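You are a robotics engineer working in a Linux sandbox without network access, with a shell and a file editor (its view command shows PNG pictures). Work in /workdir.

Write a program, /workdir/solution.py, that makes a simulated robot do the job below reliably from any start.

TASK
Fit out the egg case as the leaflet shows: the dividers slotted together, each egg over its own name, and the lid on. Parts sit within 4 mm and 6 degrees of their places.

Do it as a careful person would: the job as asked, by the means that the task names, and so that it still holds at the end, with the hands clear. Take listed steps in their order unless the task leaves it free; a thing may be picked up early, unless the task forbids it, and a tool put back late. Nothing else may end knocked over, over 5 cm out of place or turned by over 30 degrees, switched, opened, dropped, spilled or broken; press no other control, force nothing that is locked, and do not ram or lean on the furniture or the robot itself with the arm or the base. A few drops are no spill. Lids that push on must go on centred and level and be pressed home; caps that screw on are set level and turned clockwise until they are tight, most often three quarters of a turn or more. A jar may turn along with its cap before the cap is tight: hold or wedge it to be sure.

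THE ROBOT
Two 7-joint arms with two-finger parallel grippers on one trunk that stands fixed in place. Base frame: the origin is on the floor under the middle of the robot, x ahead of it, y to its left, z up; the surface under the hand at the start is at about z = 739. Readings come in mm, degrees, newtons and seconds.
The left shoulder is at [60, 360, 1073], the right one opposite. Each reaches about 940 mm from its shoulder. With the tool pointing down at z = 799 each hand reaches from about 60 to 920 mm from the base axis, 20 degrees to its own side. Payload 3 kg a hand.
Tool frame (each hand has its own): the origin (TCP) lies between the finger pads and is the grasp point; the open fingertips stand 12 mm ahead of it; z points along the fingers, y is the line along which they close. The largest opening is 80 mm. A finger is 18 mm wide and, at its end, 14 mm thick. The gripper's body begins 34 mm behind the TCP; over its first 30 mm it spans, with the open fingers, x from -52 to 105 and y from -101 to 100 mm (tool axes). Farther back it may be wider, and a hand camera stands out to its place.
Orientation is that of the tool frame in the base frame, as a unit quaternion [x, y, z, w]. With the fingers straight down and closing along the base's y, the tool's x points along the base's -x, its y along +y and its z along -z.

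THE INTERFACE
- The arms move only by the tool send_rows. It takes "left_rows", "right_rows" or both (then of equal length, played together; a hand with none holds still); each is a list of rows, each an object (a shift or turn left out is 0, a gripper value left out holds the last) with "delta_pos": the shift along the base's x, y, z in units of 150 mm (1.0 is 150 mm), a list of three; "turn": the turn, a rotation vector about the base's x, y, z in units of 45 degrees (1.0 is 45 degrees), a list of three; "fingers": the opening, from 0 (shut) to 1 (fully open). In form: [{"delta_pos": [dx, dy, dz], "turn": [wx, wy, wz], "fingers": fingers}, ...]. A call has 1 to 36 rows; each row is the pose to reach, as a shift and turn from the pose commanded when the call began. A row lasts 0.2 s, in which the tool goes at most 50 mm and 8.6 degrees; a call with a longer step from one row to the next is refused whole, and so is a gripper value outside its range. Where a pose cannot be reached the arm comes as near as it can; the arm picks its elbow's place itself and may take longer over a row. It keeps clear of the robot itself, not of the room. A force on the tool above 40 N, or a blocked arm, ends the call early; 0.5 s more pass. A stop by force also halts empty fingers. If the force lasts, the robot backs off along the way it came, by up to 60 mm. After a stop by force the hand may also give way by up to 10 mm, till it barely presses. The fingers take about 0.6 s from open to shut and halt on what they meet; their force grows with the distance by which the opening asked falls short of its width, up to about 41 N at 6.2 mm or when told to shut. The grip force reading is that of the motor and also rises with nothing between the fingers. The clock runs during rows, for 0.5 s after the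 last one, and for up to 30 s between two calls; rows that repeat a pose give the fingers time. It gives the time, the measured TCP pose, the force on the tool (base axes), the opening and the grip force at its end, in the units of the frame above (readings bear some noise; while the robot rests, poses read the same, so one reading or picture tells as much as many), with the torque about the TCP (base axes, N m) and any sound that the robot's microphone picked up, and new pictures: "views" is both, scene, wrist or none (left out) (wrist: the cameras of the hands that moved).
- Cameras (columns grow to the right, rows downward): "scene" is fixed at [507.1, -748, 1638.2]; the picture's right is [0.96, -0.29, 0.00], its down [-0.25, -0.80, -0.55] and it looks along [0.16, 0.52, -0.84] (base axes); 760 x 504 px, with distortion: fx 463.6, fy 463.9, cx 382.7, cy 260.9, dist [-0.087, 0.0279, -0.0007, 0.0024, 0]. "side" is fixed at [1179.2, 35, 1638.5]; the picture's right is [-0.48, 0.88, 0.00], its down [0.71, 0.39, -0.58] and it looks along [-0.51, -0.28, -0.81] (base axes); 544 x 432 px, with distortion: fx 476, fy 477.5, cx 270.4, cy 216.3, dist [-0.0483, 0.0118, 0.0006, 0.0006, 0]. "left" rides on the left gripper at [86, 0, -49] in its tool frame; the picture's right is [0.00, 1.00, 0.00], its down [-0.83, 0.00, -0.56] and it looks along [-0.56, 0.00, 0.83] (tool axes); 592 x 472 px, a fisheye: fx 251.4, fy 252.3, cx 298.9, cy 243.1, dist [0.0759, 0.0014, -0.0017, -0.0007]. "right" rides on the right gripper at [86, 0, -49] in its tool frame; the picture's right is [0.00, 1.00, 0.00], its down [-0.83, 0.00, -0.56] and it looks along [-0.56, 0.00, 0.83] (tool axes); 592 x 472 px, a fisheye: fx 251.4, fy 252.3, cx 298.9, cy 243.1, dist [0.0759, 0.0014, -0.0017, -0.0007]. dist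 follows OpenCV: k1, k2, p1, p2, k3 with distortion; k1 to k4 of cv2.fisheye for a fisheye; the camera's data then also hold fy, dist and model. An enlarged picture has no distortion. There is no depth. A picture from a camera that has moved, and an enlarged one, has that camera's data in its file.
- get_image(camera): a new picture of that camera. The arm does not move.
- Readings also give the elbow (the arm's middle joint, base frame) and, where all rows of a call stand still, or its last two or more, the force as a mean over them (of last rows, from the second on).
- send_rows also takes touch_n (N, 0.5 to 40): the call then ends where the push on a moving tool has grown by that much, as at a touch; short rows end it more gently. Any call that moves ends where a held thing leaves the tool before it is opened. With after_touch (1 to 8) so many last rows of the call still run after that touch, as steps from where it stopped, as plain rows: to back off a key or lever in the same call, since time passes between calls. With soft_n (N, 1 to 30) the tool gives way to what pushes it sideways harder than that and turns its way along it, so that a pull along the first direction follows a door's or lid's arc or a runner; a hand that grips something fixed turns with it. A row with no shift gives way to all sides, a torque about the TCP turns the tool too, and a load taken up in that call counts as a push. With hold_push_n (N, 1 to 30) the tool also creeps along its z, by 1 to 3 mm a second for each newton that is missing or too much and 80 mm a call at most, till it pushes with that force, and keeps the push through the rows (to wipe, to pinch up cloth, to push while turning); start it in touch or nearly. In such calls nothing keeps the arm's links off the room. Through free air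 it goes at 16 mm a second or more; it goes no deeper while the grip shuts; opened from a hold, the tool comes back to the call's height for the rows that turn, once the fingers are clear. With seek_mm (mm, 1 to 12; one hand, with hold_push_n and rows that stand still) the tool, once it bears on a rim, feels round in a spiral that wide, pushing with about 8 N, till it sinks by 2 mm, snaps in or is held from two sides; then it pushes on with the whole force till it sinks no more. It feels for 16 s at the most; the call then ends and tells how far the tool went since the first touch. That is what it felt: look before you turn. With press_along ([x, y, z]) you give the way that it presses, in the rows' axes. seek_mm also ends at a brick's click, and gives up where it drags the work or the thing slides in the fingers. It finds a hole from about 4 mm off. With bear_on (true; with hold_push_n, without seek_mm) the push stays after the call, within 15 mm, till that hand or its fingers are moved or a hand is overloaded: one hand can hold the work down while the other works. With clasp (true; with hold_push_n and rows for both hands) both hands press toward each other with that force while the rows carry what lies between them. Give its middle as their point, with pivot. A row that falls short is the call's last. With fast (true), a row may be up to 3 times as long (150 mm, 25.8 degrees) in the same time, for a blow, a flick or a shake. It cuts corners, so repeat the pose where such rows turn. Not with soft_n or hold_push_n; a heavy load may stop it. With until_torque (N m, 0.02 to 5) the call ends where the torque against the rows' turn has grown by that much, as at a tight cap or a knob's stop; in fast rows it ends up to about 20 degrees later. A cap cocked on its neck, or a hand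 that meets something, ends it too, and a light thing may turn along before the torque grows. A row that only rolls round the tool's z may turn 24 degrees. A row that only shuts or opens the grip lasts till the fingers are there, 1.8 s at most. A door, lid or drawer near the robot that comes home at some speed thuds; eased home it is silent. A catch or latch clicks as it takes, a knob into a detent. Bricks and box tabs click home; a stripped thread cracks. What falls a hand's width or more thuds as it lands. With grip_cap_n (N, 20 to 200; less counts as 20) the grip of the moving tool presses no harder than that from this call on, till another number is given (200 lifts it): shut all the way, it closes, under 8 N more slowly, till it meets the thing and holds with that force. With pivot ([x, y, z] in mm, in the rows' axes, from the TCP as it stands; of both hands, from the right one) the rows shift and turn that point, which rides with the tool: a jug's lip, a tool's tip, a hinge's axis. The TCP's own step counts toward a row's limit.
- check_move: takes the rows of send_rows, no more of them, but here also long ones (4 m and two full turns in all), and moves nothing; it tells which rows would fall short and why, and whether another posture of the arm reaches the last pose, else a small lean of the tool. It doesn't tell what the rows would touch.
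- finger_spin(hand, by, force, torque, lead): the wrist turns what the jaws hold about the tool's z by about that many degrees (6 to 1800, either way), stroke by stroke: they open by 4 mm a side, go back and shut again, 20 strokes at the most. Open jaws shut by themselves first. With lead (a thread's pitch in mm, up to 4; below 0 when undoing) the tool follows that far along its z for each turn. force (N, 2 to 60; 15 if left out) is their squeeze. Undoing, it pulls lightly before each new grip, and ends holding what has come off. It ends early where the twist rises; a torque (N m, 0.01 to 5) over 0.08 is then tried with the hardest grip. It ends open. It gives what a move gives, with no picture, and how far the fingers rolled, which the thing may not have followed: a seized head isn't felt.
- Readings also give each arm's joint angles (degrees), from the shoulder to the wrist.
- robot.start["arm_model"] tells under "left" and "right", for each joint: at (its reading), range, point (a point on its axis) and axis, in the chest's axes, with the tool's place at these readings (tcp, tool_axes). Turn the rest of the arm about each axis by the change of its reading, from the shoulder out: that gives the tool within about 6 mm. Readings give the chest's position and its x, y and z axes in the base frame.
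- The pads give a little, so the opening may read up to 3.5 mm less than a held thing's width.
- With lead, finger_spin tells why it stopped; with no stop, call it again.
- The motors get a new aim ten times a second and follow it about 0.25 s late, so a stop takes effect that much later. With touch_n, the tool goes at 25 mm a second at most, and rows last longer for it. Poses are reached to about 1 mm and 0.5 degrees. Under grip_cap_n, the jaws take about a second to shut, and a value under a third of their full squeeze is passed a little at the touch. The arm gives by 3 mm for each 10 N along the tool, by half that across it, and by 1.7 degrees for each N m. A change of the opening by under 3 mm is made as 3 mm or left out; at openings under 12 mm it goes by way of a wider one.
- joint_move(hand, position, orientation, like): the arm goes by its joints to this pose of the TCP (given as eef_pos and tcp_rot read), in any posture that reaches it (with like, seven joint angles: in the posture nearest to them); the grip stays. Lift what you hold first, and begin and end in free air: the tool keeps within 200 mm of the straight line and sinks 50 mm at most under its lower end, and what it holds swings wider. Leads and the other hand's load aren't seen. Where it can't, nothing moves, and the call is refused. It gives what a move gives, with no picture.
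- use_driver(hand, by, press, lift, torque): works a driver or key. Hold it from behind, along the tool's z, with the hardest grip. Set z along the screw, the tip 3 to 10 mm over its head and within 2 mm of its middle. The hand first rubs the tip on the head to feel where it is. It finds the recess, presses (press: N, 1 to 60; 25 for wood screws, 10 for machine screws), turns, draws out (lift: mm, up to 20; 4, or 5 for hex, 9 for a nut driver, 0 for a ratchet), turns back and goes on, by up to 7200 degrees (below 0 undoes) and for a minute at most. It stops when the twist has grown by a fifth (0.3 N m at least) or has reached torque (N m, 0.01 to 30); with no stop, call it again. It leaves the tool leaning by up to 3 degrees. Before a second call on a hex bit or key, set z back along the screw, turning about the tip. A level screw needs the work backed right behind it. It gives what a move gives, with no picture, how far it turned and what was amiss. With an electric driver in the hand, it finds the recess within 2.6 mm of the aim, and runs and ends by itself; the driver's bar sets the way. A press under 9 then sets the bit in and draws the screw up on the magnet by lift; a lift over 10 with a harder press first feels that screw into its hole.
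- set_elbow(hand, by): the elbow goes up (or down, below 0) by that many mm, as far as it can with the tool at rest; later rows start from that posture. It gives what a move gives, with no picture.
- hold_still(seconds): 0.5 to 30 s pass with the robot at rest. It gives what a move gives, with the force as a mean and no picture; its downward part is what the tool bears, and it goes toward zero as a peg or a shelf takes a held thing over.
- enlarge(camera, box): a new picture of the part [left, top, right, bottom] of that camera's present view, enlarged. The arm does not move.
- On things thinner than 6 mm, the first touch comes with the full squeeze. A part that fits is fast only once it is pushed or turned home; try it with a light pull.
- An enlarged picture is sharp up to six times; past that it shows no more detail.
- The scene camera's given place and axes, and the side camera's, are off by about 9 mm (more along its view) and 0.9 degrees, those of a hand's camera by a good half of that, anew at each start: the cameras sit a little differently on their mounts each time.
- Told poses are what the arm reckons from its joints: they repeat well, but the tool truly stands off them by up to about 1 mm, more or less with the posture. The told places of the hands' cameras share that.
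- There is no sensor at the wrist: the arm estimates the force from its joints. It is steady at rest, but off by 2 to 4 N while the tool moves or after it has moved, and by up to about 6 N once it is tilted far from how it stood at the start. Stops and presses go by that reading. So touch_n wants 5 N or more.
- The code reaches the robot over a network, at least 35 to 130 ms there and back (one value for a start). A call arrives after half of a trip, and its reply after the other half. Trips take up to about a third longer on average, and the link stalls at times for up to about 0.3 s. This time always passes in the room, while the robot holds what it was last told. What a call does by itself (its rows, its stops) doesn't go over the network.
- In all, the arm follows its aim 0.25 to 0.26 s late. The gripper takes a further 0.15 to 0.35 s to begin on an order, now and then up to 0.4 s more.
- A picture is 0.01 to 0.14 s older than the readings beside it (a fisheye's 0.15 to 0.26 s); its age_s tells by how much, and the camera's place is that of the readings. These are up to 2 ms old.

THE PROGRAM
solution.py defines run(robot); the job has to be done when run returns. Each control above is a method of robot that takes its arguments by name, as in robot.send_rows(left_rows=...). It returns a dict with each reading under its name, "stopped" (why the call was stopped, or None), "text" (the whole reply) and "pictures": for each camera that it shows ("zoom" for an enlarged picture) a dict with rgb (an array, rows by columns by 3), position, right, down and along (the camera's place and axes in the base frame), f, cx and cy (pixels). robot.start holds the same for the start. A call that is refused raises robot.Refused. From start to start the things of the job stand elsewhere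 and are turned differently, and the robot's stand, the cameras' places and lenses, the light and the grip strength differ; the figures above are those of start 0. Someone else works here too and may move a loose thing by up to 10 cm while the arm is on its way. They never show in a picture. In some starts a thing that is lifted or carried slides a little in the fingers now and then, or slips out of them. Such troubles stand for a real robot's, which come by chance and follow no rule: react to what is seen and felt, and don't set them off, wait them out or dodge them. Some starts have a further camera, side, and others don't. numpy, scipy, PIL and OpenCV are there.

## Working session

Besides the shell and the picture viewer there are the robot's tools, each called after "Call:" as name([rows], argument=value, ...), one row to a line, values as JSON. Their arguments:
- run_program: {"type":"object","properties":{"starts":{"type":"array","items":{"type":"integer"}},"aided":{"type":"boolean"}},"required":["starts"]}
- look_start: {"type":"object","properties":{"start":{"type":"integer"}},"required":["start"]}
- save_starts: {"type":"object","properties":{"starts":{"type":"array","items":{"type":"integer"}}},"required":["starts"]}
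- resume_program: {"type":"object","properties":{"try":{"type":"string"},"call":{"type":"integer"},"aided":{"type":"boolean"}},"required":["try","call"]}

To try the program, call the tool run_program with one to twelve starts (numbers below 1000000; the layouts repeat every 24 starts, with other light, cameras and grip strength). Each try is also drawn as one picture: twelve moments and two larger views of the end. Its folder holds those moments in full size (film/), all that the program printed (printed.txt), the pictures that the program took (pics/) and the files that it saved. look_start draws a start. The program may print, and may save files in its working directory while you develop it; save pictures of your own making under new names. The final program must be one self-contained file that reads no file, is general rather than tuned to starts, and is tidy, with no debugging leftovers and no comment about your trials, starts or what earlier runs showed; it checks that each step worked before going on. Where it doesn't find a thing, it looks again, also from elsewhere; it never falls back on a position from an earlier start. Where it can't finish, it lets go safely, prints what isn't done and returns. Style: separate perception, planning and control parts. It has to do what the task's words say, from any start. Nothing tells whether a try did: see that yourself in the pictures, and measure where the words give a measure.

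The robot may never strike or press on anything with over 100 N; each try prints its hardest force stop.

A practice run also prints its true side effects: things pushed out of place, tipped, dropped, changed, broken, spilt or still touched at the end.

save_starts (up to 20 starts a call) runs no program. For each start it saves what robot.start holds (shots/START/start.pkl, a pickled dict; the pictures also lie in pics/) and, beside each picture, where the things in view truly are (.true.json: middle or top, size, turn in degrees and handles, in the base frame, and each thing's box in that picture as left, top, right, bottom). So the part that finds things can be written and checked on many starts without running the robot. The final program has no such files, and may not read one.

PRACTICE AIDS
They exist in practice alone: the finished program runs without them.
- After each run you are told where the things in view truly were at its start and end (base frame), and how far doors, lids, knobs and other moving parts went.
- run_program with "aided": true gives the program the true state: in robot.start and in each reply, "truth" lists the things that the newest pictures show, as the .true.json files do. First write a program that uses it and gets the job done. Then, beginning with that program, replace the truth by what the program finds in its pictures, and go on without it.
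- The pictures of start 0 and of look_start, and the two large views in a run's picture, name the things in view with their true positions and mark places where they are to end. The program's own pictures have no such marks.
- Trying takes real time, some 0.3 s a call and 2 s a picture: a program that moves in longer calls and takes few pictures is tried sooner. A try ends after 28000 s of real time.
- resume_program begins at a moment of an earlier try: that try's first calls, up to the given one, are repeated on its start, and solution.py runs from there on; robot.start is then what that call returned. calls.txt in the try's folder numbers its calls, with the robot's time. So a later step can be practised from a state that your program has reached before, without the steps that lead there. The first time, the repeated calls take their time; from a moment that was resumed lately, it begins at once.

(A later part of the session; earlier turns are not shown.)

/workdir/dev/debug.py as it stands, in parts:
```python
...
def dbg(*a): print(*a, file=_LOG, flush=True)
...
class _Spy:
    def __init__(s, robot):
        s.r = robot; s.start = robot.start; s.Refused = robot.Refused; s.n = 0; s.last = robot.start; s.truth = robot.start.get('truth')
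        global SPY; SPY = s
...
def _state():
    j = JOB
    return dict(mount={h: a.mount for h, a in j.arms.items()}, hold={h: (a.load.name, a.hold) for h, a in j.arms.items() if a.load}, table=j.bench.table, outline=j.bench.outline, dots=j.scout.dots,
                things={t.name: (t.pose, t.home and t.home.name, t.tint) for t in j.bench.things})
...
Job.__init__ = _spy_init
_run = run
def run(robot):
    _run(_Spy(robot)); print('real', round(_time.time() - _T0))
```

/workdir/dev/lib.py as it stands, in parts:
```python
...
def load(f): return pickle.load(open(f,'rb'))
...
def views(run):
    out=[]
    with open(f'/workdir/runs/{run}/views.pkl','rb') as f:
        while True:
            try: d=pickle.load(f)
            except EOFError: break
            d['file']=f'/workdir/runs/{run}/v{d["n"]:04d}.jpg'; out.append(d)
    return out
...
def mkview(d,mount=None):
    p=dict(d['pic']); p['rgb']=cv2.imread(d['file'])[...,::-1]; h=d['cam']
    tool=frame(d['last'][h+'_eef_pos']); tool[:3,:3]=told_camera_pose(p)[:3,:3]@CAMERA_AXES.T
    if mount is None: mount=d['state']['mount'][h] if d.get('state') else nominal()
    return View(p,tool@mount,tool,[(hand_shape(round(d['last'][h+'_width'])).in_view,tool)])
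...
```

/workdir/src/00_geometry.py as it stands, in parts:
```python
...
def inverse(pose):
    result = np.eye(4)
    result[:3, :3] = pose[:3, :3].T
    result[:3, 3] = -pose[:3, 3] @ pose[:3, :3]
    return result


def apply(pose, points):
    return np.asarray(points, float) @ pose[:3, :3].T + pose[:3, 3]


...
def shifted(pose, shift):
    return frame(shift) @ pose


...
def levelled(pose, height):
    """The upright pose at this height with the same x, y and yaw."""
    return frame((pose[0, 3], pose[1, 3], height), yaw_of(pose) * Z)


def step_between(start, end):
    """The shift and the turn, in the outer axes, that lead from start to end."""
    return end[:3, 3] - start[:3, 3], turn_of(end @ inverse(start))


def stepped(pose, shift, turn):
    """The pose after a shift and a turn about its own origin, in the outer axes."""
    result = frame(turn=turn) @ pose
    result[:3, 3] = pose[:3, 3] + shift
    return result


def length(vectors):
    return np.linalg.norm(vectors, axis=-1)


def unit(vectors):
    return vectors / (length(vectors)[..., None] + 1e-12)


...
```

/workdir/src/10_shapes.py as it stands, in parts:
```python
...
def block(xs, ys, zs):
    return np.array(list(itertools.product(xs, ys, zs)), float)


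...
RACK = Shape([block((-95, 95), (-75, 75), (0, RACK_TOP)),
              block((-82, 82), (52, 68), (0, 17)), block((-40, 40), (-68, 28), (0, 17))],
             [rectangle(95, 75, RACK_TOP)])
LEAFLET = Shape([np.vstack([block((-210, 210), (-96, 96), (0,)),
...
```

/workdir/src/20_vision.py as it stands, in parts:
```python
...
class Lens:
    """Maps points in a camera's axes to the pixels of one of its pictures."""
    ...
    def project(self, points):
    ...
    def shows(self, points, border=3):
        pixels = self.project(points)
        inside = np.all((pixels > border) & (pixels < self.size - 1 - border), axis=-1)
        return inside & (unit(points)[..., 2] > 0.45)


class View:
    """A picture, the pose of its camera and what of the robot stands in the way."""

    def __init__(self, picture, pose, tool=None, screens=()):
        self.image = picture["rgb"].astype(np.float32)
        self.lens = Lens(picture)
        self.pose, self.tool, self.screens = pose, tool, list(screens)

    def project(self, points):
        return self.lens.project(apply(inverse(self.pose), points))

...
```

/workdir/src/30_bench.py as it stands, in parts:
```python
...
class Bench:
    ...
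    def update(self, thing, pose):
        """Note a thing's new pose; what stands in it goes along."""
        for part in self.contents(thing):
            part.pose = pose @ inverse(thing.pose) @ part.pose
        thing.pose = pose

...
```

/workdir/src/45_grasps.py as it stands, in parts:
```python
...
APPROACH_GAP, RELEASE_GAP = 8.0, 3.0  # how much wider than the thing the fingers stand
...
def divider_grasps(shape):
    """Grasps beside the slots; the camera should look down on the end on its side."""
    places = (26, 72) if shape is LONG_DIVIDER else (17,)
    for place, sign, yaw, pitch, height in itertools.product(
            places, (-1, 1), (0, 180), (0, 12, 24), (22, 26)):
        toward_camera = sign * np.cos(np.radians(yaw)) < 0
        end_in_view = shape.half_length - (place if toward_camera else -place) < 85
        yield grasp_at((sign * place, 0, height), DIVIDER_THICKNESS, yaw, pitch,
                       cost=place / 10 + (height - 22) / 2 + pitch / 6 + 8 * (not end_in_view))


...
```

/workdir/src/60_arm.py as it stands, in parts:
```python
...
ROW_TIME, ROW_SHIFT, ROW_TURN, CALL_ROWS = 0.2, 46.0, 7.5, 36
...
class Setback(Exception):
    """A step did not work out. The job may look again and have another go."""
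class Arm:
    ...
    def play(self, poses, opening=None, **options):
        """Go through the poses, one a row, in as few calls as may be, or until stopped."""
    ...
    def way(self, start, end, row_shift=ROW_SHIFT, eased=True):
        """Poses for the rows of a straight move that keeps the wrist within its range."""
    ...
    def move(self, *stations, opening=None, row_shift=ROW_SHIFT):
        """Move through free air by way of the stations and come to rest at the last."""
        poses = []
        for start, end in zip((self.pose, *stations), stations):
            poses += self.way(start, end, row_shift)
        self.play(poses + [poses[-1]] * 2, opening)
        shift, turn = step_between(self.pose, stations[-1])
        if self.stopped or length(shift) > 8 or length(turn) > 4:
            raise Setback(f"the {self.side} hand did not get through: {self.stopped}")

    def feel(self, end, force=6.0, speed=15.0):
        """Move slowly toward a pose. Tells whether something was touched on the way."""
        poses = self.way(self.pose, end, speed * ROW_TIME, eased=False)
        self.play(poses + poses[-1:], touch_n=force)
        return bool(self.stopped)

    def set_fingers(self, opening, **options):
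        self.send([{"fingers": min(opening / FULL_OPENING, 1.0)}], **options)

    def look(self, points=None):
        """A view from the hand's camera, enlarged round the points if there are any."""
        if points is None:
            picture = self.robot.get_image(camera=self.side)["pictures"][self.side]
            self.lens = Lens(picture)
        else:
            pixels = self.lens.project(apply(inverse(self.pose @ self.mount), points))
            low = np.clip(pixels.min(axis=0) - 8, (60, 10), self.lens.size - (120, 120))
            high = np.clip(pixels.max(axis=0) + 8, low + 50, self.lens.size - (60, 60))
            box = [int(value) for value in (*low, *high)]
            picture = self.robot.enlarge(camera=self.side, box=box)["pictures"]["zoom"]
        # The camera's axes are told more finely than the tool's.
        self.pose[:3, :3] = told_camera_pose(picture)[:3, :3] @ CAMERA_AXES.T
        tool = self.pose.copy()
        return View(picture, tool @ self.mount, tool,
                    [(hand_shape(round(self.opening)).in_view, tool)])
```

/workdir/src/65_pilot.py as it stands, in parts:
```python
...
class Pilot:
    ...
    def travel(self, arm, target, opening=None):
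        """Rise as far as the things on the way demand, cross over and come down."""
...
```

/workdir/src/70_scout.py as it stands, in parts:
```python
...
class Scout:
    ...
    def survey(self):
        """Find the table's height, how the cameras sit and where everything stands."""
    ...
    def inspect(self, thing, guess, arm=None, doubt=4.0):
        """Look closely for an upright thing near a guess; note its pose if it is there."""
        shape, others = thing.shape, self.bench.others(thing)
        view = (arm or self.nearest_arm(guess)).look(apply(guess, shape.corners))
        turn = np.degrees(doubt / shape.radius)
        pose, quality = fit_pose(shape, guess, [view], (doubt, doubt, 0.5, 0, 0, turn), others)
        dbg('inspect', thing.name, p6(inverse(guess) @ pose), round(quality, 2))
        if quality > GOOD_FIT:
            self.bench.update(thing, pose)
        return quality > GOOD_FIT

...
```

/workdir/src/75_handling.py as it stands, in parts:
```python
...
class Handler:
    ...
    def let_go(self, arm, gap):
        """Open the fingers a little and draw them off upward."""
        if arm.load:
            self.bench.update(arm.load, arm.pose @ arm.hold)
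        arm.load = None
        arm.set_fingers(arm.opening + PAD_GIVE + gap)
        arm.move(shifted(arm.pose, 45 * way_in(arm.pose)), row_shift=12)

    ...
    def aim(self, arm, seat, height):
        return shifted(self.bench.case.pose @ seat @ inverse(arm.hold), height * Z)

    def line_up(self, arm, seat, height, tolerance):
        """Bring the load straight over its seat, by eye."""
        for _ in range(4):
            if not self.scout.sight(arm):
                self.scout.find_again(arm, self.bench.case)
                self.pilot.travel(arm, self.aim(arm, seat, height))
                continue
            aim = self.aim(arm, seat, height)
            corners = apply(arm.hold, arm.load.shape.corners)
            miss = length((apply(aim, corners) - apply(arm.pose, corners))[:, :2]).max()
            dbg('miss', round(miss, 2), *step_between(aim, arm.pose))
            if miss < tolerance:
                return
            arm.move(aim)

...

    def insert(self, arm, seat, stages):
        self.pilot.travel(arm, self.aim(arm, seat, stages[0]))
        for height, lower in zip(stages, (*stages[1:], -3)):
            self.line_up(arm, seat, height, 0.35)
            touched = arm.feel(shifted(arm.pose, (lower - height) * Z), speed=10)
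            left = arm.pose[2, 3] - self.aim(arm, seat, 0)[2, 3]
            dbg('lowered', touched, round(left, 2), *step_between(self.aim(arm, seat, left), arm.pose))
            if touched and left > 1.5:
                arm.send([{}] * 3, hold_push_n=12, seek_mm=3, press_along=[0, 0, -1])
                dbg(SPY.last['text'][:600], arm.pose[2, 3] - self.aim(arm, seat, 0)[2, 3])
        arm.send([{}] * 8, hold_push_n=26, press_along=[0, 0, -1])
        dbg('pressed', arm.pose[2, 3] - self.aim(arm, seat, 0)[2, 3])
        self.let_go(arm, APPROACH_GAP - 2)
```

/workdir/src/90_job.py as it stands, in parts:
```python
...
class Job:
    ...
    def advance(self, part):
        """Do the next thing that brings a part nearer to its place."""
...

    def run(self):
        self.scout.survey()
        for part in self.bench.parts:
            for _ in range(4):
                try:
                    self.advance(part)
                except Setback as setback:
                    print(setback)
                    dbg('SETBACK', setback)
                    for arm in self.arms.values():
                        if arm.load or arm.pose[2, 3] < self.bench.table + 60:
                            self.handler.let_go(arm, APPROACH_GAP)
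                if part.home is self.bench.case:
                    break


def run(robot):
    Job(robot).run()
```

View /workdir/runs/008_start5/film.png

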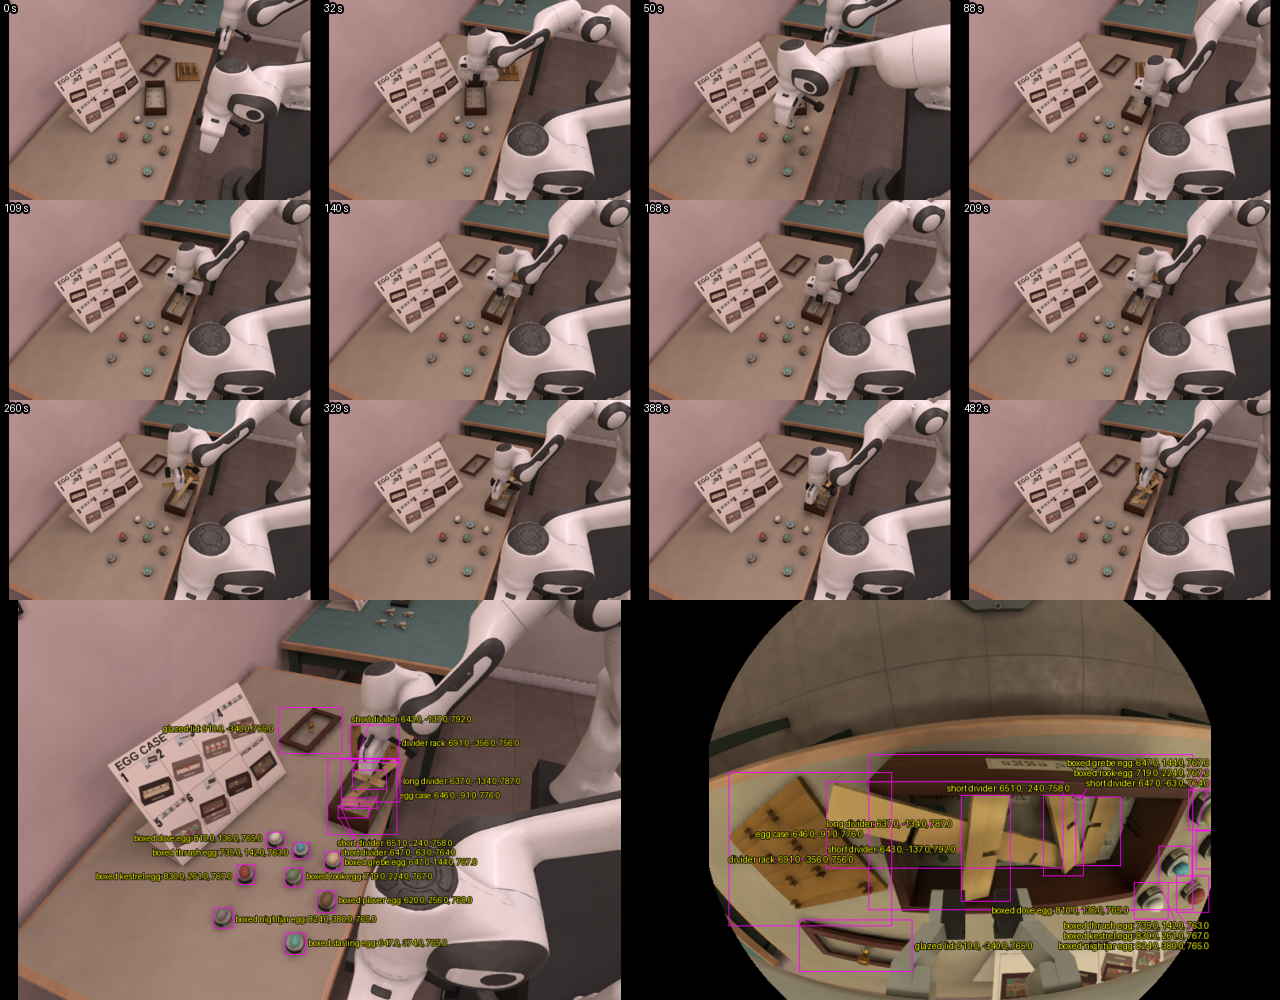

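```bash
cd /workdir && cut -c1-260 runs/008_start5/log.txt | grep -v enlarge | sed -n 135,250p; sed -n 80,92p runs/008_start5/calls.txt | cut -c1-900
```

```text
miss 0.53 [-0.37  0.32  0.18] [ 0.1  -0.04 -0.03]
#109 162.2 r 5  [637.1, -61.6, 798.3] F [0.1, -0.5, 0.8] w 3.9 q [22, 40, 4, 102, -6, 38, -54] 
hold long divider [-0.02  0.   -0.01 -0.   -0.02  0.  ] 0.75
inspect case [-0.03  0.03 -0.15  0.    0.    0.02] 0.82
miss 0.66 [0.49 0.31 0.32] [-0.07  0.4  -0.01]
#112 164.1 r 5  [636.6, -62.1, 797.5] F [-1.1, 1.1, 1.0] w 3.9 q [23, 39, 4, 103, -6, 37, -54] 
hold long divider [-0.03 -0.    0.03  0.   -0.03  0.01] 0.78
inspect case [ 0.06  0.01 -0.2   0.    0.   -0.  ] 0.8
miss 0.23 [-0.01 -0.1  -0.46] [-0.31 -0.25 -0.04]
#115 168.4 r 17 {'touch_n': 6.0} [636.7, -62.0, 769.9] F [0.9, -1.3, 0.5] w 3.9 q [22, 43, 4, 102, -6, 34, -54] stopped in row 17 (right hand): the force on the tool changed by as much as was asked; the commanded pose now lies on the row's li
lowered True 0.94 [0.09 0.   0.  ] [ 0.36 -0.33  0.02]
#116 170.6 r 8 {'hold_push_n': 26, 'press_along': [0, 0, -1]} [637.2, -61.5, 769.7] F [-11.7, -5.4, 25.8] w 3.9 q [22, 43, 5, 102, -6, 34, -54] 
pressed 0.7427436931532156
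#117 172.2 r 1  [638.3, -60.9, 769.4] F [0.9, -1.4, 1.6] w 10.9 q [22, 43, 5, 102, -6, 34, -54] 
#118 174.4 r 8  [636.1, -62.1, 802.3] F [0.6, 0.0, 1.5] w 10.9 q [22, 39, 5, 104, -6, 36, -54] 
SETBACK the right hand did not get through: None
#119 175.6 r 1  [636.1, -62.1, 802.2] F [0.7, 0.0, 1.4] w 19.9 q [22, 39, 5, 104, -6, 36, -54] 
#120 177.8 r 8  [636.4, -61.6, 847.5] F [-0.3, -1.6, -0.7] w 19.9 q [21, 34, 6, 104, -6, 40, -54] 
== fit long divider right [ 26.   0.  22.   0.  -0. 180.]
#121 180.0 r 5  [636.5, -61.8, 817.9] F [-0.3, -1.2, 1.1] w 12.0 q [21, 37, 6, 104, -5, 38, -55] 
inspect long divider [-4.8  -0.79  0.12  0.    0.    0.17] 0.69
#123 181.8 r 5  [637.7, -55.7, 795.4] F [-0.3, -1.2, 1.7] w 12.0 q [22, 40, 6, 102, -6, 36, -53] 
#124 183.6 r 6 {'touch_n': 6.0} [636.6, -56.7, 772.8] F [0.0, -0.2, 1.7] w 12.0 q [22, 43, 5, 102, -7, 34, -53] 
#125 184.8 r 3 {'touch_n': 6.0} [637.3, -55.9, 769.3] F [1.1, -1.1, 1.3] w 12.0 q [22, 43, 5, 101, -7, 35, -54] 
grasp err [ 0.26  0.23 -0.31] [0.01 0.16 0.37]
#126 185.9 r 1  [637.3, -55.8, 769.3] F [0.4, -1.5, 2.2] w 3.9 q [22, 43, 5, 101, -7, 35, -54] 
#127 187.8 r 6  [637.1, -56.0, 784.8] F [0.6, -0.3, -0.6] w 3.9 q [21, 42, 6, 102, -6, 36, -54] 
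#128 190.8 r 12  [636.8, -60.9, 831.1] F [-1.0, -0.9, 0.5] w 3.9 q [20, 36, 7, 104, -6, 40, -54] 
hold long divider [-2.04  0.38 -1.97  0.02  1.42 -0.23] 0.46
inspect case [-0.2   0.02 -0.13  0.    0.    0.06] 0.84
miss 2.56 [-0.55  2.22  2.07] [-1.42  0.05  0.22]
#131 192.7 r 5  [637.5, -63.2, 829.0] F [0.8, -1.0, 0.7] w 3.9 q [19, 36, 7, 104, -5, 39, -55] 
hold long divider [-1.41  0.13  0.91  0.07  0.21 -0.05] 0.44
inspect case [ 0.28 -0.15 -0.12  0.    0.    0.  ] 0.87
miss 1.7 [ 0.28  1.63 -0.91] [-0.35 -0.08 -0.06]
#134 194.6 r 5  [637.4, -64.6, 829.6] F [0.0, -1.3, -0.1] w 3.9 q [19, 36, 8, 104, -4, 38, -56] 
hold long divider [-1.55  0.11  0.75  0.1  -0.46  0.03] 0.44
inspect case [-0.11  0.05 -0.28  0.    0.    0.01] 0.87
miss 1.93 [ 0.12  1.7  -0.87] [ 0.56 -0.05 -0.11]
#137 196.5 r 5  [637.3, -66.2, 830.4] F [0.1, -0.4, 0.1] w 3.9 q [19, 35, 7, 105, -5, 39, -56] 
hold long divider [-0.8   0.1   0.58  0.08  0.3  -0.01] 0.43
inspect case [ 0.05  0.14 -0.22  0.    0.   -0.01] 0.87
miss 1.03 [-0.16  0.98 -0.68] [-0.24 -0.26 -0.07]
#140 198.4 r 5  [637.8, -67.4, 831.4] F [0.0, 0.4, 0.7] w 3.9 q [19, 36, 8, 104, -4, 39, -56] 
#141 201.2 r 14 {'touch_n': 6.0} [637.6, -67.8, 816.4] F [-0.1, -0.3, 0.1] w 3.9 q [19, 37, 7, 104, -5, 38, -56] stopped in row 11 (right hand): the force on the tool changed by as much as was asked; the commanded pose now lies on the row's li
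lowered True 39.32 [ 0.14 -0.62  0.  ] [-0.41  0.52 -0.01]
#142 205.4 r 3 {'hold_push_n': 12, 'seek_mm': 3, 'press_along': [0, 0, -1]} [638.2, -65.8, 798.8] F [0.8, -0.8, 0.2] w 3.9 q [24, 41, 3, 100, -10, 43, -50] stopped in row 3 (right hand): it sank and bears again, or is held from two sides; the commanded pose is
clock: 205.4
left_eef_pos: [449.6, 479.7, 1003.0]
left_tcp_rot: [0.001, 1.0, 0.002, 0.002]
left_ft_force: [-0.2, 0.3, -0.9]
left_mean force: [-0.24, 0.62, -0.56]
left_ft_torque: [-0.08, 0.01, 0.05]
left_width: 80.1
left_grip_force: 0.2
left_joint angles: [-4.7, -19.5, -12.4, 149.9, -5.6, 49.1, -12.8]
left_elbow: [28.9, 374.8, 1398.1]
right_eef_pos: [638.2, -65.8, 798.8]
right_tcp_rot: [-0.675, 0.736, -0.031, -0.043]
right_ft_force: [0.8, -0.8, 0.2]
right_mean force: [-0.44, -0.59, 6.51]
right_ft_torque: [0.0, 0.01, 0.05]
right_width: 3.9
right_grip_force: 38.1
right_joint angles: [24.5, 41.0,  21.71531793461793
hold long divider [ 0.12 -0.16 -2.98 -0.14  2.51  0.54] 0.38
inspect case [-0.28  0.02 -0.33  0.    0.   -0.02] 0.85
miss 3.8 [ 0.7   1.1  -7.17] [-7.4   0.77 -0.9 ]
#145 207.5 r 6  [638.2, -66.7, 807.7] F [-1.2, 1.5, 4.6] w 3.9 q [19, 38, 7, 104, -5, 37, -55] 
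hold long divider [-0.11 -0.11 -2.83 -0.09  2.21  0.59] 0.4
inspect case [ 0.2  -0.   -0.21  0.    0.   -0.01] 0.85
miss 1.14 [0.72 0.4  1.61] [-0.25 -0.16 -0.14]
#148 209.4 r 5  [638.0, -66.8, 807.4] F [0.7, 1.2, 6.6] w 3.9 q [19, 38, 7, 104, -6, 37, -55] 
hold long divider [-0.05 -0.12 -3.05 -0.08  2.33  0.59] 0.41
inspect case [ 0.04 -0.02 -0.17  0.    0.    0.01] 0.86
miss 2.24 [0.68 0.19 4.31] [-2.65  0.08 -0.6 ]
#151 211.3 r 5  [637.4, -66.5, 803.3] F [0.0, 3.6, 5.7] w 3.9 q [17, 38, 9, 105, -4, 34, -58] 
hold long divider [-2.65  0.   -0.71 -0.04  3.57  0.47] 0.45
inspect case [-0.01  0.19 -0.33  0.    0.   -0.02] 0.77
miss 3.63 [0.03 3.02 1.41] [-3.61  0.37 -0.4 ]
#154 213.2 r 5  [636.3, -69.2, 800.9] F [0.8, 5.0, 5.9] w 3.9 q [13, 38, 12, 107, -1, 31, -62] 
#155 214.5 r 17 {'touch_n': 6.0} [636.9, -70.6, 799.0] F [1.5, 1.0, 3.1] w 3.9 q [13, 39, 12, 107, -1, 31, -62] stopped in row 3 (right hand): the force on the tool changed by as much as was asked; the commanded pose now lies on the row's lin
lowered True 26.11 [-0.47 -1.08  0.  ] [0.33 0.16 0.2 ]
#156 231.7 r 3 {'hold_push_n': 12, 'seek_mm': 3, 'press_along': [0, 0, -1]} [637.7, -69.3, 796.8] F [2.8, 1.0, 7.6] w 3.9 q [13, 39, 13, 107, -1, 30, -60] 
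clock: 231.7
left_eef_pos: [449.5, 479.8, 1003.1]
left_tcp_rot: [0.001, 1.0, 0.002, 0.002]
left_ft_force: [-1.4, -0.4, -1.0]
left_mean force: [-0.93, -0.45, -0.45]
left_ft_torque: [0.02, -0.14, -0.03]
left_width: 80.1
left_grip_force: 0.1
left_joint angles: [-4.8, -19.5, -12.4, 149.9, -5.6, 49.1, -12.8]
left_elbow: [28.9, 374.8, 1398.1]
right_eef_pos: [637.7, -69.3, 796.8]
right_tcp_rot: [-0.673, 0.736, 0.051, 0.05]
right_ft_force: [2.8, 1.0, 7.6]
right_mean force: [-0.12, 0.79, 8.44]
right_ft_torque: [0.13, -0.12, -0.26]
right_width: 3.9
right_grip_force: 37.6
right_joint angles: [13.2, 39.5, 23.910178462335693
#157 233.9 r 8 {'hold_push_n': 26, 'press_along': [0, 0, -1]} [637.7, -69.1, 796.8] F [-4.9, -2.6, 26.4] w 4.2 q [13, 39, 13, 107, -1, 30, -61] 
pressed 23.910178462335693
#158 235.9 r 1  [637.3, -69.5, 796.6] F [-0.1, -0.3, 1.2] w 12.0 q [13, 39, 13, 107, -2, 30, -61] 
#159 238.1 r 8  [635.8, -69.9, 829.8] F [-0.2, -1.0, -0.6] w 12.0 q [12, 35, 14, 108, -1, 33, -61] 
SETBACK the right hand did not get through: None
== fit middle short divider right [ 17.   0.  26.   0.  -0. 180.]
#160 239.7 r 14  [657.2, -143.5, 831.7] F [-1.0, 0.2, 1.1] w 12.0 q [6, 34, 13, 109, -4, 35, -72] stopped in row 5 (right hand): the force on the tool passed its limit at 55 N (the readings are from after the stop); the commande
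SETBACK the right hand did not get through: stopped in row 5 (right hand): the force on the tool passed its limit at 55 N (the readings are from after the stop); the commanded pose is now the measured one
== fit middle short divider right [ 17.   0.  26.   0.  -0. 180.]
#161 242.7 r 12  [716.0, -365.1, 821.5] F [0.5, -0.6, 0.6] w 12.0 q [-11, 38, 11, 102, -10, 39, -103] 
inspect middle short divider [ 0.82 -0.24  0.29  0.    0.   -0.01] 0.89
#163 244.5 r 5  [715.6, -365.2, 807.5] F [0.0, -1.0, 1.8] w 12.0 q [-10, 40, 11, 101, -11, 39, -103] 
#164 246.2 r 6 {'touch_n': 6.0} [716.9, -365.3, 784.9] F [0.0, -1.4, -0.7] w 12.0 q [-10, 43, 10, 100, -11, 37, -103] 
#165 247.4 r 3 {'touch_n': 6.0} [716.0, -365.6, 782.3] F [0.4, -1.7, 1.4] w 12.0 q [-10, 43, 10, 100, -11, 37, -103] 
80 126.0 s enlarge
81 126.2 s enlarge
82 127.8 s send_rows
83 131.9 s send_rows
84 134.1 s send_rows
85 136.0 s send_rows
86 138.2 s send_rows
87 140.3 s send_rows
88 140.4 s enlarge
89 142.1 s send_rows
90 143.9 s send_rows
91 144.9 s send_rows
92 146.1 s send_rows
```

```bash
cd /workdir && R=runs/008_start5; python3 dev/mont.py pics/a.png 3 520 0 $R/v0030.jpg $R/v0051.jpg $R/v0058.jpg $R/v0059.jpg $R/v0072.jpg $R/v0162.jpg; python3 -c "
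import cv2
for n in (30,51,58,59,72,162): print(cv2.imread('$R/v%04d.jpg'%n).shape)"; cat dev/mont.py
```

```text
(592, 592, 3)
(592, 592, 3)
(592, 592, 3)
(592, 592, 3)
(592, 592, 3)
(592, 592, 3)
import sys,cv2,numpy as np
def mont(files,out,cols=2,w=900,rot=False):
    ims=[]
    for f in files:
        im=cv2.imread(f) if isinstance(f,str) else f
        if rot: im=im[::-1,::-1]
        im=cv2.resize(im,(w,int(w*im.shape[0]/im.shape[1])),interpolation=cv2.INTER_CUBIC)
        ims.append(im)
    h=max(i.shape[0] for i in ims); rows=(len(ims)+cols-1)//cols
    W=np.zeros((rows*h,cols*w,3),np.uint8)
    for k,i in enumerate(ims): W[k//cols*h:k//cols*h+i.shape[0],k%cols*w:k%cols*w+w]=i
    cv2.imwrite(out,W)
if __name__=='__main__':
    mont(sys.argv[5:],sys.argv[1],int(sys.argv[2]),int(sys.argv[3]),sys.argv[4]=='1')
```

View /workdir/pics/a.png

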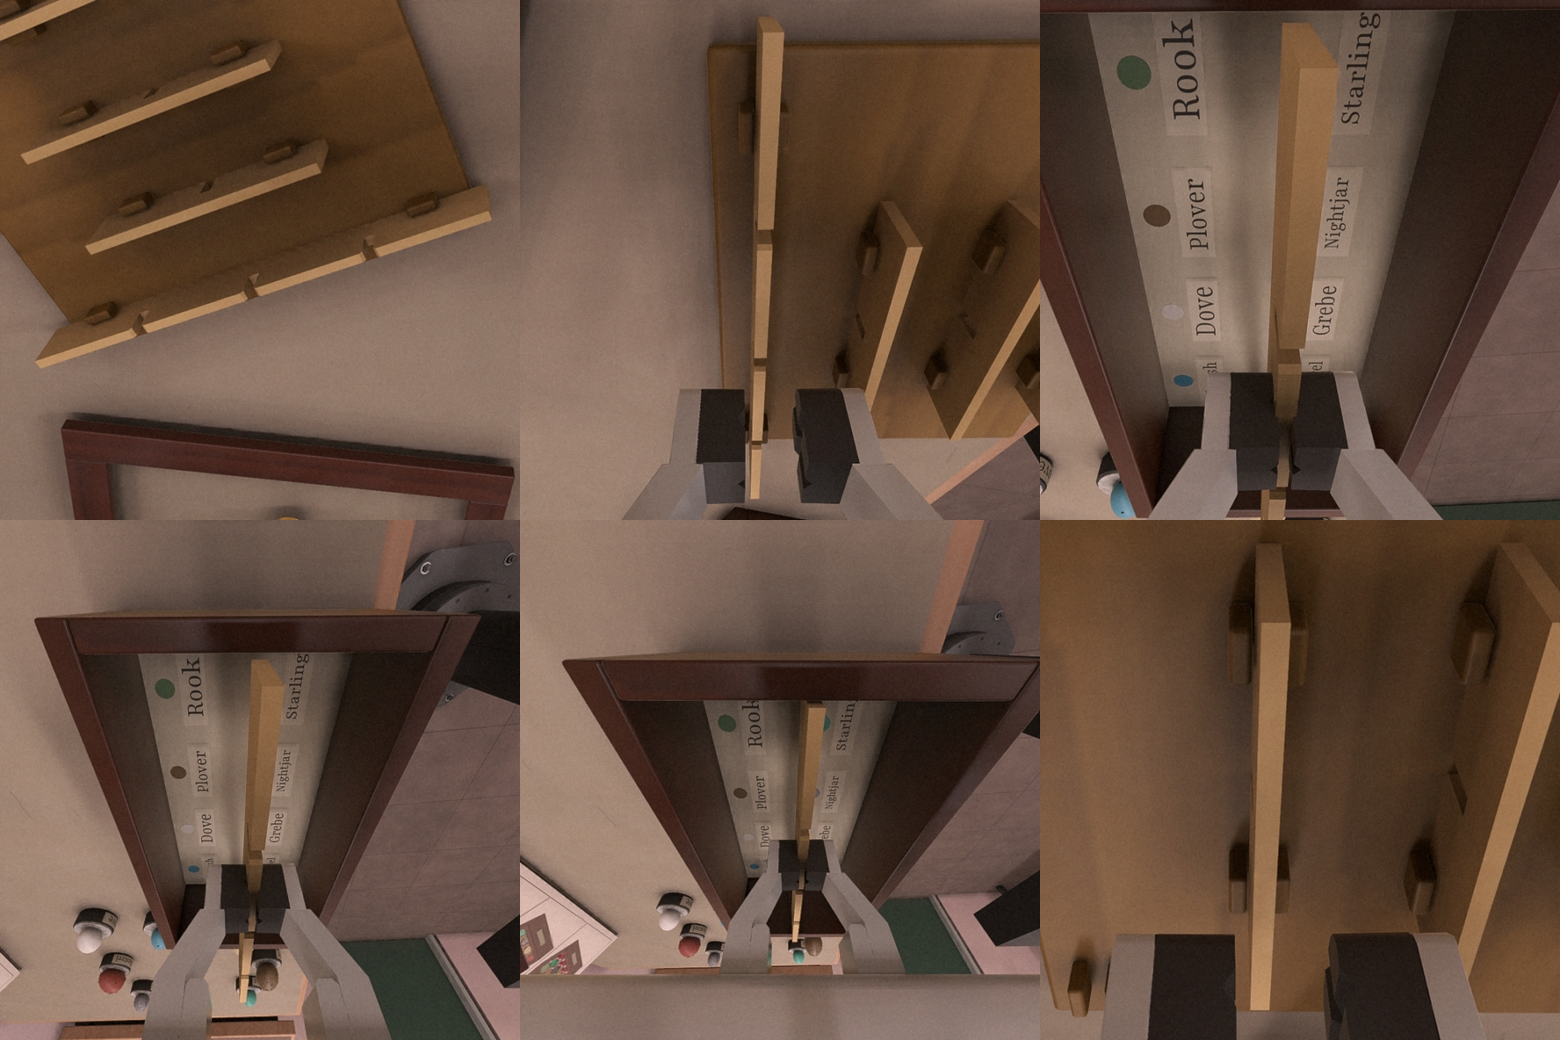

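```bash
cd /workdir && cat > dev/t9.py <<'E'
from lib import *
V=views('008_start5')
lens=[Lens(dict(d['pic'],rgb=np.zeros((472,592,3)))) for d in V if d['box'] is None and d['cam']=='right'][0]
full=[d for d in V if d['box'] is None and d['cam']=='right'][0]
for d in V:
    if d['n'] in (23,28,30,41,51,58,59,72,162):
        b=d['box'];p=d['pic']
        print(d['n'],b,'f',p['f'],'c',p['cx'],p['cy'],'lin',251.4*592/max(b[2]-b[0],b[3]-b[1]), 'along',p['along'],p['right'])
        cs=np.array([[0,296],[591,296],[296,0],[296,591],[296,296]],float)
        r=np.c_[(cs-(p['cx'],p['cy']))/p['f'],np.ones(5)]
        print(lens.project(r).round().tolist())
E
cd dev && python3 t9.py; grep -n "commanded" ../runs/008_start5/printed.txt | head -3
```

```text
23 [128, 284, 469, 405] f 335.6 c 296.8 128.3 lin 436.4480938416423 along [ 0.56  0.   -0.83] [0. 1. 0.]
[[117.0, 346.0], [480.0, 346.0], [298.0, 150.0], [298.0, 497.0], [298.0, 362.0]]
28 [356, 180, 527, 320] f 611.1 c -140.8 272.6 lin 870.3438596491229 along [ 0.57 -0.   -0.82] [-0.  1. -0.]
[[356.0, 253.0], [532.0, 251.0], [454.0, 146.0], [452.0, 355.0], [459.0, 252.0]]
30 [173, 188, 322, 264] f 930.5 c 504.9 364.7 lin 998.8510067114095 along [ 0.57 -0.   -0.82] [-0.  1. -0.]
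[[172.0, 226.0], [322.0, 225.0], [245.0, 149.0], [244.0, 303.0], [243.0, 225.0]]
41 [60, 10, 349, 406] f 188.1 c 403.1 403.1 lin 375.83030303030307 along [-0.22  0.52 -0.83] [-0.92 -0.4  -0.  ]
[[-7.0, 162.0], [496.0, 130.0], [218.0, -64.0], [187.0, 441.0], [174.0, 118.0]]
51 [298, 112, 348, 407] f 454.2 c 246.3 256.5 lin 504.50440677966105 along [-0.2   0.53 -0.83] [-0.94 -0.34  0.  ]
[[172.0, 264.0], [467.0, 262.0], [324.0, 111.0], [323.0, 408.0], [326.0, 265.0]]
58 [299, 126, 356, 412] f 466.7 c 234.7 232.5 lin 520.3804195804197 along [ 0.04  0.57 -0.82] [-1.    0.07  0.  ]
[[180.0, 275.0], [468.0, 273.0], [330.0, 125.0], [328.0, 413.0], [332.0, 277.0]]
59 [119, 90, 509, 412] f 273.1 c 262.4 279.8 lin 381.61230769230775 along [ 0.04  0.57 -0.82] [-1.    0.07  0.  ]
[[98.0, 256.0], [532.0, 255.0], [324.0, 33.0], [323.0, 469.0], [330.0, 258.0]]
72 [60, 92, 532, 412] f 202.0 c 302.3 281.0 lin 315.3152542372882 along [ 0.03  0.57 -0.82] [-1.    0.06  0.  ]
[[34.0, 256.0], [557.0, 257.0], [293.0, -12.0], [293.0, 512.0], [291.0, 262.0]]
162 [299, 205, 349, 372] f 836.3 c 205.2 128.4 lin 891.1904191616768 along [-0.18  0.53 -0.83] [-0.94 -0.34 -0.01]
[[239.0, 292.0], [408.0, 291.0], [326.0, 205.0], [324.0, 373.0], [326.0, 293.0]]
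4:the right hand did not get through: stopped in row 5 (right hand): the force on the tool passed its limit at 55 N (the readings are from after the stop); the commanded pose is now the measured one
```

```bash
cd /workdir && cat > dev/t9.py <<'E'
from lib import *
V={d['n']:d for d in views('008_start5')}
def back(n,px,z,thing):
    d=V[n]; v=mkview(d); 
    nxt=V[min(k for k in V if k>n)]
    T=d['state']['things']['rack'][0]
    r=np.c_[(np.array(px,float)-v.lens.centre)/v.lens.focal,np.ones(len(px))]
    C=inverse(T)@v.pose; r=r@C[:3,:3].T
    return C[:3,3]+r*((z-C[2,3])/r[:,2:])
s=592/520
for z in (14,16,17):
    print(z,back(162,np.array([[1240-1040,603-520],[1240-1040,683-520],[1238-1040,868-520],[1238-1040,912-520]])*s,z,'rack').tolist())
print(back(51,np.array([[745-520,100],[745-520,152]])*s,16,'rack'))
d=V[41]; print([ (t['name'],t.get('centre'),t.get('size'),t.get('foot_top_z')) for t in d['truth'] if 'rack' in t['name'] or 'case' in t['name'] or 'long' in t['name']] if d['truth'] else None)
E
cd dev && python3 t9.py | cut -c1-600
```

```text
14 [[41.40163763781343, 24.299769707169247, 14.0], [24.699534105612855, 24.18019814771327, 14.0], [-25.872888709571356, 24.250776651496672, 14.0], [-41.29072534829436, 24.163824529517864, 14.0]]
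16 [[42.63293930114854, 24.33829814266268, 16.0], [26.253664699458895, 24.221037738719797, 16.000000000000014], [-23.341262009363902, 24.29025205607904, 16.0], [-38.46109284880089, 24.204980600280393, 16.0]]
17 [[43.2485901328161, 24.357562360409396, 17.0], [27.030729996381893, 24.24145753422306, 17.0], [-22.075448659260175, 24.309989758370225, 17.0], [-37.04627659905418, 24.225558635661656, 17.0]]
[[83.99 65.15 16.  ]
 [69.93 65.07 16.  ]]
[('egg case', [782.0, -35.0, 776.0], [222.0, 118.0, 56.0], [748.0, 804.0]), ('long divider', [748.0, -335.0, 768.0], [203.0, 4.0, 24.0], [756.0, 780.0]), ('divider rack', [692.0, -356.0, 756.0], [190.0, 150.0, 17.0], [748.0, 765.0]), ('egg case leaflet', [1040.0, 70.0, 881.0], [420.0, 193.0, 265.0], [748.0, 1013.0])]
```

```bash
cd /workdir && python3 - <<'E'
import re
def sub(f,a,b):
    s=open(f).read(); assert s.count(a)==1,(f,a,s.count(a)); open(f,'w').write(s.replace(a,b))
sub('src/10_shapes.py','''              block((-82, 82), (52, 68), (0, 17)), block((-40, 40), (-68, 28), (0, 17))],
''','''              *(block((sign * 68, sign * 84), (53, 67), (0, 17)) for sign in (-1, 1)),
              *(block((sign * 24, sign * 40), (-67, 27), (0, 17)) for sign in (-1, 1))],
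''')
sub('src/45_grasps.py','''else (17,)''','''else (13.5,)''')
sub('src/45_grasps.py','''(0, 12, 24), (22, 26)):''','''(0, 12, 24), (20, 23, 26)):''')
sub('src/45_grasps.py','''(height - 22) / 2''','''(height - 20) / 2''')
sub('src/60_arm.py','''        self.play(poses + [poses[-1]] * 2, opening)
        shift, turn = step_between(self.pose, stations[-1])
        if self.stopped or length(shift) > 8 or length(turn) > 4:
            raise Setback(f"the {self.side} hand did not get through: {self.stopped}")
''','''        self.play(poses + poses[-1:], opening)
        if not self.stopped and not self.is_at(stations[-1], 2.0):
            self.play(self.way(self.pose, stations[-1], row_shift))
        if self.stopped or not self.is_at(stations[-1], 6.0):
            raise Setback(f"the {self.side} hand did not get through")

    def is_at(self, pose, tolerance):
        shift, turn = step_between(self.pose, pose)
        return max(length(shift), 1.5 * length(turn)) < tolerance
''')
sub('src/60_arm.py','''            pixels = self.lens.project(apply(inverse(self.pose @ self.mount), points))
            low = np.clip(pixels.min(axis=0) - 8, (60, 10), self.lens.size - (120, 120))
            high = np.clip(pixels.max(axis=0) + 8, low + 50, self.lens.size - (60, 60))
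            box = [int(value) for value in (*low, *high)]
''','''            box = self.lens.box_round(apply(inverse(self.pose @ self.mount), points))
''')
sub('src/20_vision.py','''        return inside & (unit(points)[..., 2] > 0.45)
''','''        return inside & (unit(points)[..., 2] > 0.45)

    def box_round(self, points):
        """The part of the picture to enlarge so as to see the points, but not its very rim."""
        flat = points[:, :2] / np.maximum(points[:, 2:], 1.0)
        limit = np.array([1.4, 1.12])
        low = np.clip(flat.min(axis=0) - 0.04, -limit, limit - 0.3)
        high = np.clip(flat.max(axis=0) + 0.04, low + 0.1, limit)
        pixels = np.clip(self.project(block(*zip(low, high), (1,))), 0, self.size - 1)
        return [int(value) for value in (*pixels.min(axis=0), *pixels.max(axis=0))]
''')
sub('src/70_scout.py','''            self.bench.update(thing, pose)
        return quality''','''            self.bench.update(thing, levelled(pose, guess[2, 3]))
        return quality''')
s=open('src/75_handling.py').read()
i=s.index('    def insert(self')
s=s[:i]+'''    def insert(self, arm, seat, stages):
        """Lower the load to its seat, lining it up anew above each narrow place."""
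        self.pilot.travel(arm, self.aim(arm, seat, stages[0]))
        for height, lower in zip(stages, (*stages[1:], -6)):
            for _ in range(3):
                self.line_up(arm, seat, height, 0.6)
                if self.sink(arm, seat, lower):
                    break
                arm.move(self.aim(arm, seat, height), row_shift=8)
            else:
                raise Setback(f"the {arm.load.name} would not go in")
        arm.feel(shifted(arm.pose, -12 * Z), force=24, speed=8)
        dbg('pressed', self.height(arm, seat), SPY.last['stopped'])
        self.let_go(arm, APPROACH_GAP - 2)

    def height(self, arm, seat):
        return arm.pose[2, 3] - self.aim(arm, seat, 0)[2, 3]

    def sink(self, arm, seat, height):
        """Lower the load to a height over its seat, wiggling it where it catches."""
        for reach in (1.0, 1.8, 0):
            touched = arm.feel(self.aim(arm, seat, height), speed=10)
            dbg('sunk', touched, round(self.height(arm, seat), 2), *step_between(self.aim(arm, seat, self.height(arm, seat)), arm.pose))
            if not touched or self.height(arm, seat) < 2.5:
                return True
            if reach:
                dbg('WIGGLE')
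                arm.wiggle(reach, np.degrees(0.7 * reach / arm.load.shape.radius))
        return False
'''
s=s.replace("for _ in range(4):\n            if not self.scout.sight","for _ in range(3):\n            if not self.scout.sight")
open('src/75_handling.py','w').write(s)
sub('src/60_arm.py','''    def set_fingers(''','''    def wiggle(self, reach, turn):
        """Bear down lightly while circling and turning a little to and fro."""
        phases = np.linspace(0, np.pi, CALL_ROWS)
        self.play(stepped(self.pose, size * reach * np.r_[np.cos(9 * phase), np.sin(9 * phase), 0]
                          - 1.8 * Z, np.sin(4 * phase) * turn * Z)
                  for phase, size in zip(phases, np.sin(phases)))

    def set_fingers(''')
s=open('src/90_job.py').read()
i=s.index('    def run(self)')
s=s[:i]+'''    def run(self):
        self.scout.survey()
        for part in self.bench.parts:
            for _ in range(4):
                if part.home is self.bench.case:
                    break
                try:
                    self.advance(part)
                except Setback as setback:
                    print(setback)
                    dbg('SETBACK', setback)
                    if 'was not where' not in str(setback):
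                        for arm in self.arms.values():
                            arm.look()
                        return


def run(robot):
    Job(robot).run()
'''
open('src/90_job.py','w').write(s)
sub('dev/debug.py','''_run = run
''','''_advance = Job.advance
def _spy_advance(self, *a):
    with open('steps.pkl', 'ab') as o: _pk.dump((SPY.n, _state()), o)
    dbg('== step at call', SPY.n)
    return _advance(self, *a)
Job.advance = _spy_advance
def _restore(j, st):
    b = j.bench; b.table, b.outline, j.scout.dots = st['table'], st['outline'], st['dots']
    by = {t.name: t for t in b.things}
    for n, (pose, home, tint) in st['things'].items(): by[n].pose, by[n].home, by[n].tint = pose, by.get(home), tint
    for h, a in j.arms.items():
        a.mount = st['mount'][h]
        if h in st['hold']: a.load, a.hold = by[st['hold'][h][0]], st['hold'][h][1]
        a.look()
_run = run
''')
E
cat > dev/ed.py <<'E'
def sub(f,a,b):
    f='/workdir/'+f
    s=open(f).read(); assert s.count(a)==1,(f,a,s.count(a)); open(f,'w').write(s.replace(a,b))
def cut(f,a,z,b):
    """replace from a up to (not including) z (None: to the end)"""
    f='/workdir/'+f
    s=open(f).read(); assert s.count(a)==1,(f,a,s.count(a)); i=s.index(a); j=len(s) if z is None else s.index(z,i+1)
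    open(f,'w').write(s[:i]+b+s[j:])
E
cat > dev/resume.sh <<'E'
#!/bin/bash
# resume.sh run call [extra files]
cd /workdir; run=$1; n=$2; shift 2
python3 - $run $n > /tmp/resume.py <<'P'
import sys,pickle
run,n=sys.argv[1],int(sys.argv[2]); st=None
def each(f):
    with open(f,'rb') as o:
        while True:
            try: yield pickle.load(o)
            except EOFError: return
for k,s in each(f'runs/{run}/steps.pkl'):
    if k==n: st=s
if st is None: st=[d['state'] for d in each(f'runs/{run}/views.pkl') if d['n']>n][0]
print(f"Scout.survey = lambda self: _restore(JOB, _pk.loads({pickle.dumps(st)!r}))")
print(f"_N0 = {n}")
P
./build.sh dev/debug.py /tmp/resume.py "$@"
E
chmod +x dev/resume.sh; sed -i 's/s.n = 0; /s.n = _N0; /; s/^_LOG = /_N0 = 0; _LOG = /' dev/debug.py; ./build.sh dev/debug.py
```

```text
1747 solution.py
```

Call:
run_program(starts=[5], aided=true)

```text
start 5: the program ran to its end; ended at 286 s after 182 calls; force stops 0; side effects: eg dove is still touched; picture: runs/009_start5/film.png
truly, at the start (base frame, mm): egg case middle [782.0, -35.0, 776.0], turned -66.0 degrees; long divider middle [748.0, -335.0, 768.0], turned -70.0 degrees; short divider middle [636.0, -377.0, 768.0], turned -70.0 degrees; short divider middle [673.0, -363.0, 768.0], turned -70.0 degrees; short divider middle [711.0, -349.0, 768.0], turned -70.0 degrees; boxed thrush egg middle [735.0, 142.0, 763.0], turned -90.0 degrees; boxed dove egg middle [810.0, 136.0, 765.0], turned -95.0 degrees; boxed plover egg middle [620.0, 256.0, 768.0], turned -91.0 degrees; boxed rook egg middle [719.0, 224.0, 767.0], turned -110.0 degrees; boxed kestrel egg middle [830.0, 261.0, 767.0], turned -56.0 degrees; boxed grebe egg middle [647.0, 144.0, 767.0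], turned -89.0 degrees; boxed nightjar egg middle [824.0, 380.0, 765.0], turned -97.0 degrees; boxed starling egg middle [647.0, 374.0, 765.0], turned -69.0 degrees; glazed lid middle [910.0, -340.0, 765.0], turned -98.0 degrees; divider rack middle [692.0, -356.0, 756.0], turned -70.0 degrees
truly, at the end (base frame, mm): egg case middle [652.0, -30.0, 776.0], turned -85.0 degrees; long divider middle [652.0, -29.0, 768.0], turned -85.0 degrees; short divider middle [657.0, -81.0, 768.0], turned -175.0 degrees; short divider middle [648.0, 23.0, 768.0], turned -175.0 degrees; short divider middle [652.0, -29.0, 768.0], turned -176.0 degrees; boxed thrush egg middle [735.0, 142.0, 763.0], turned -90.0 degrees; boxed dove egg middle [811.0, 136.0, 765.0], turned -94.0 degrees; boxed plover egg middle [620.0, 256.0, 768.0], turned -91.0 degrees; boxed rook egg middle [719.0, 224.0, 767.0], turned -110.0 degrees; boxed kestrel egg middle [830.0, 261.0, 767.0], turned -56.0 degrees; boxed grebe egg middle [647.0, 144.0, 767.0], turned -89.0 degrees; boxed nightjar egg middle [824.0, 380.0, 765.0], turned -97.0 degrees; boxed starling egg middle [647.0, 374.0, 765.0], turned -69.0 degrees; glazed lid middle [910.0, -340.0, 765.0], turned -98.0 degrees; egg case leaflet middle [1040.0, 70.0, 881.0], turned -103.0 degrees; divider rack middle [692.0, -356.0, 756.0], turned -69.0 degrees
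the fingers did not get hold of the dove egg
real 297
```

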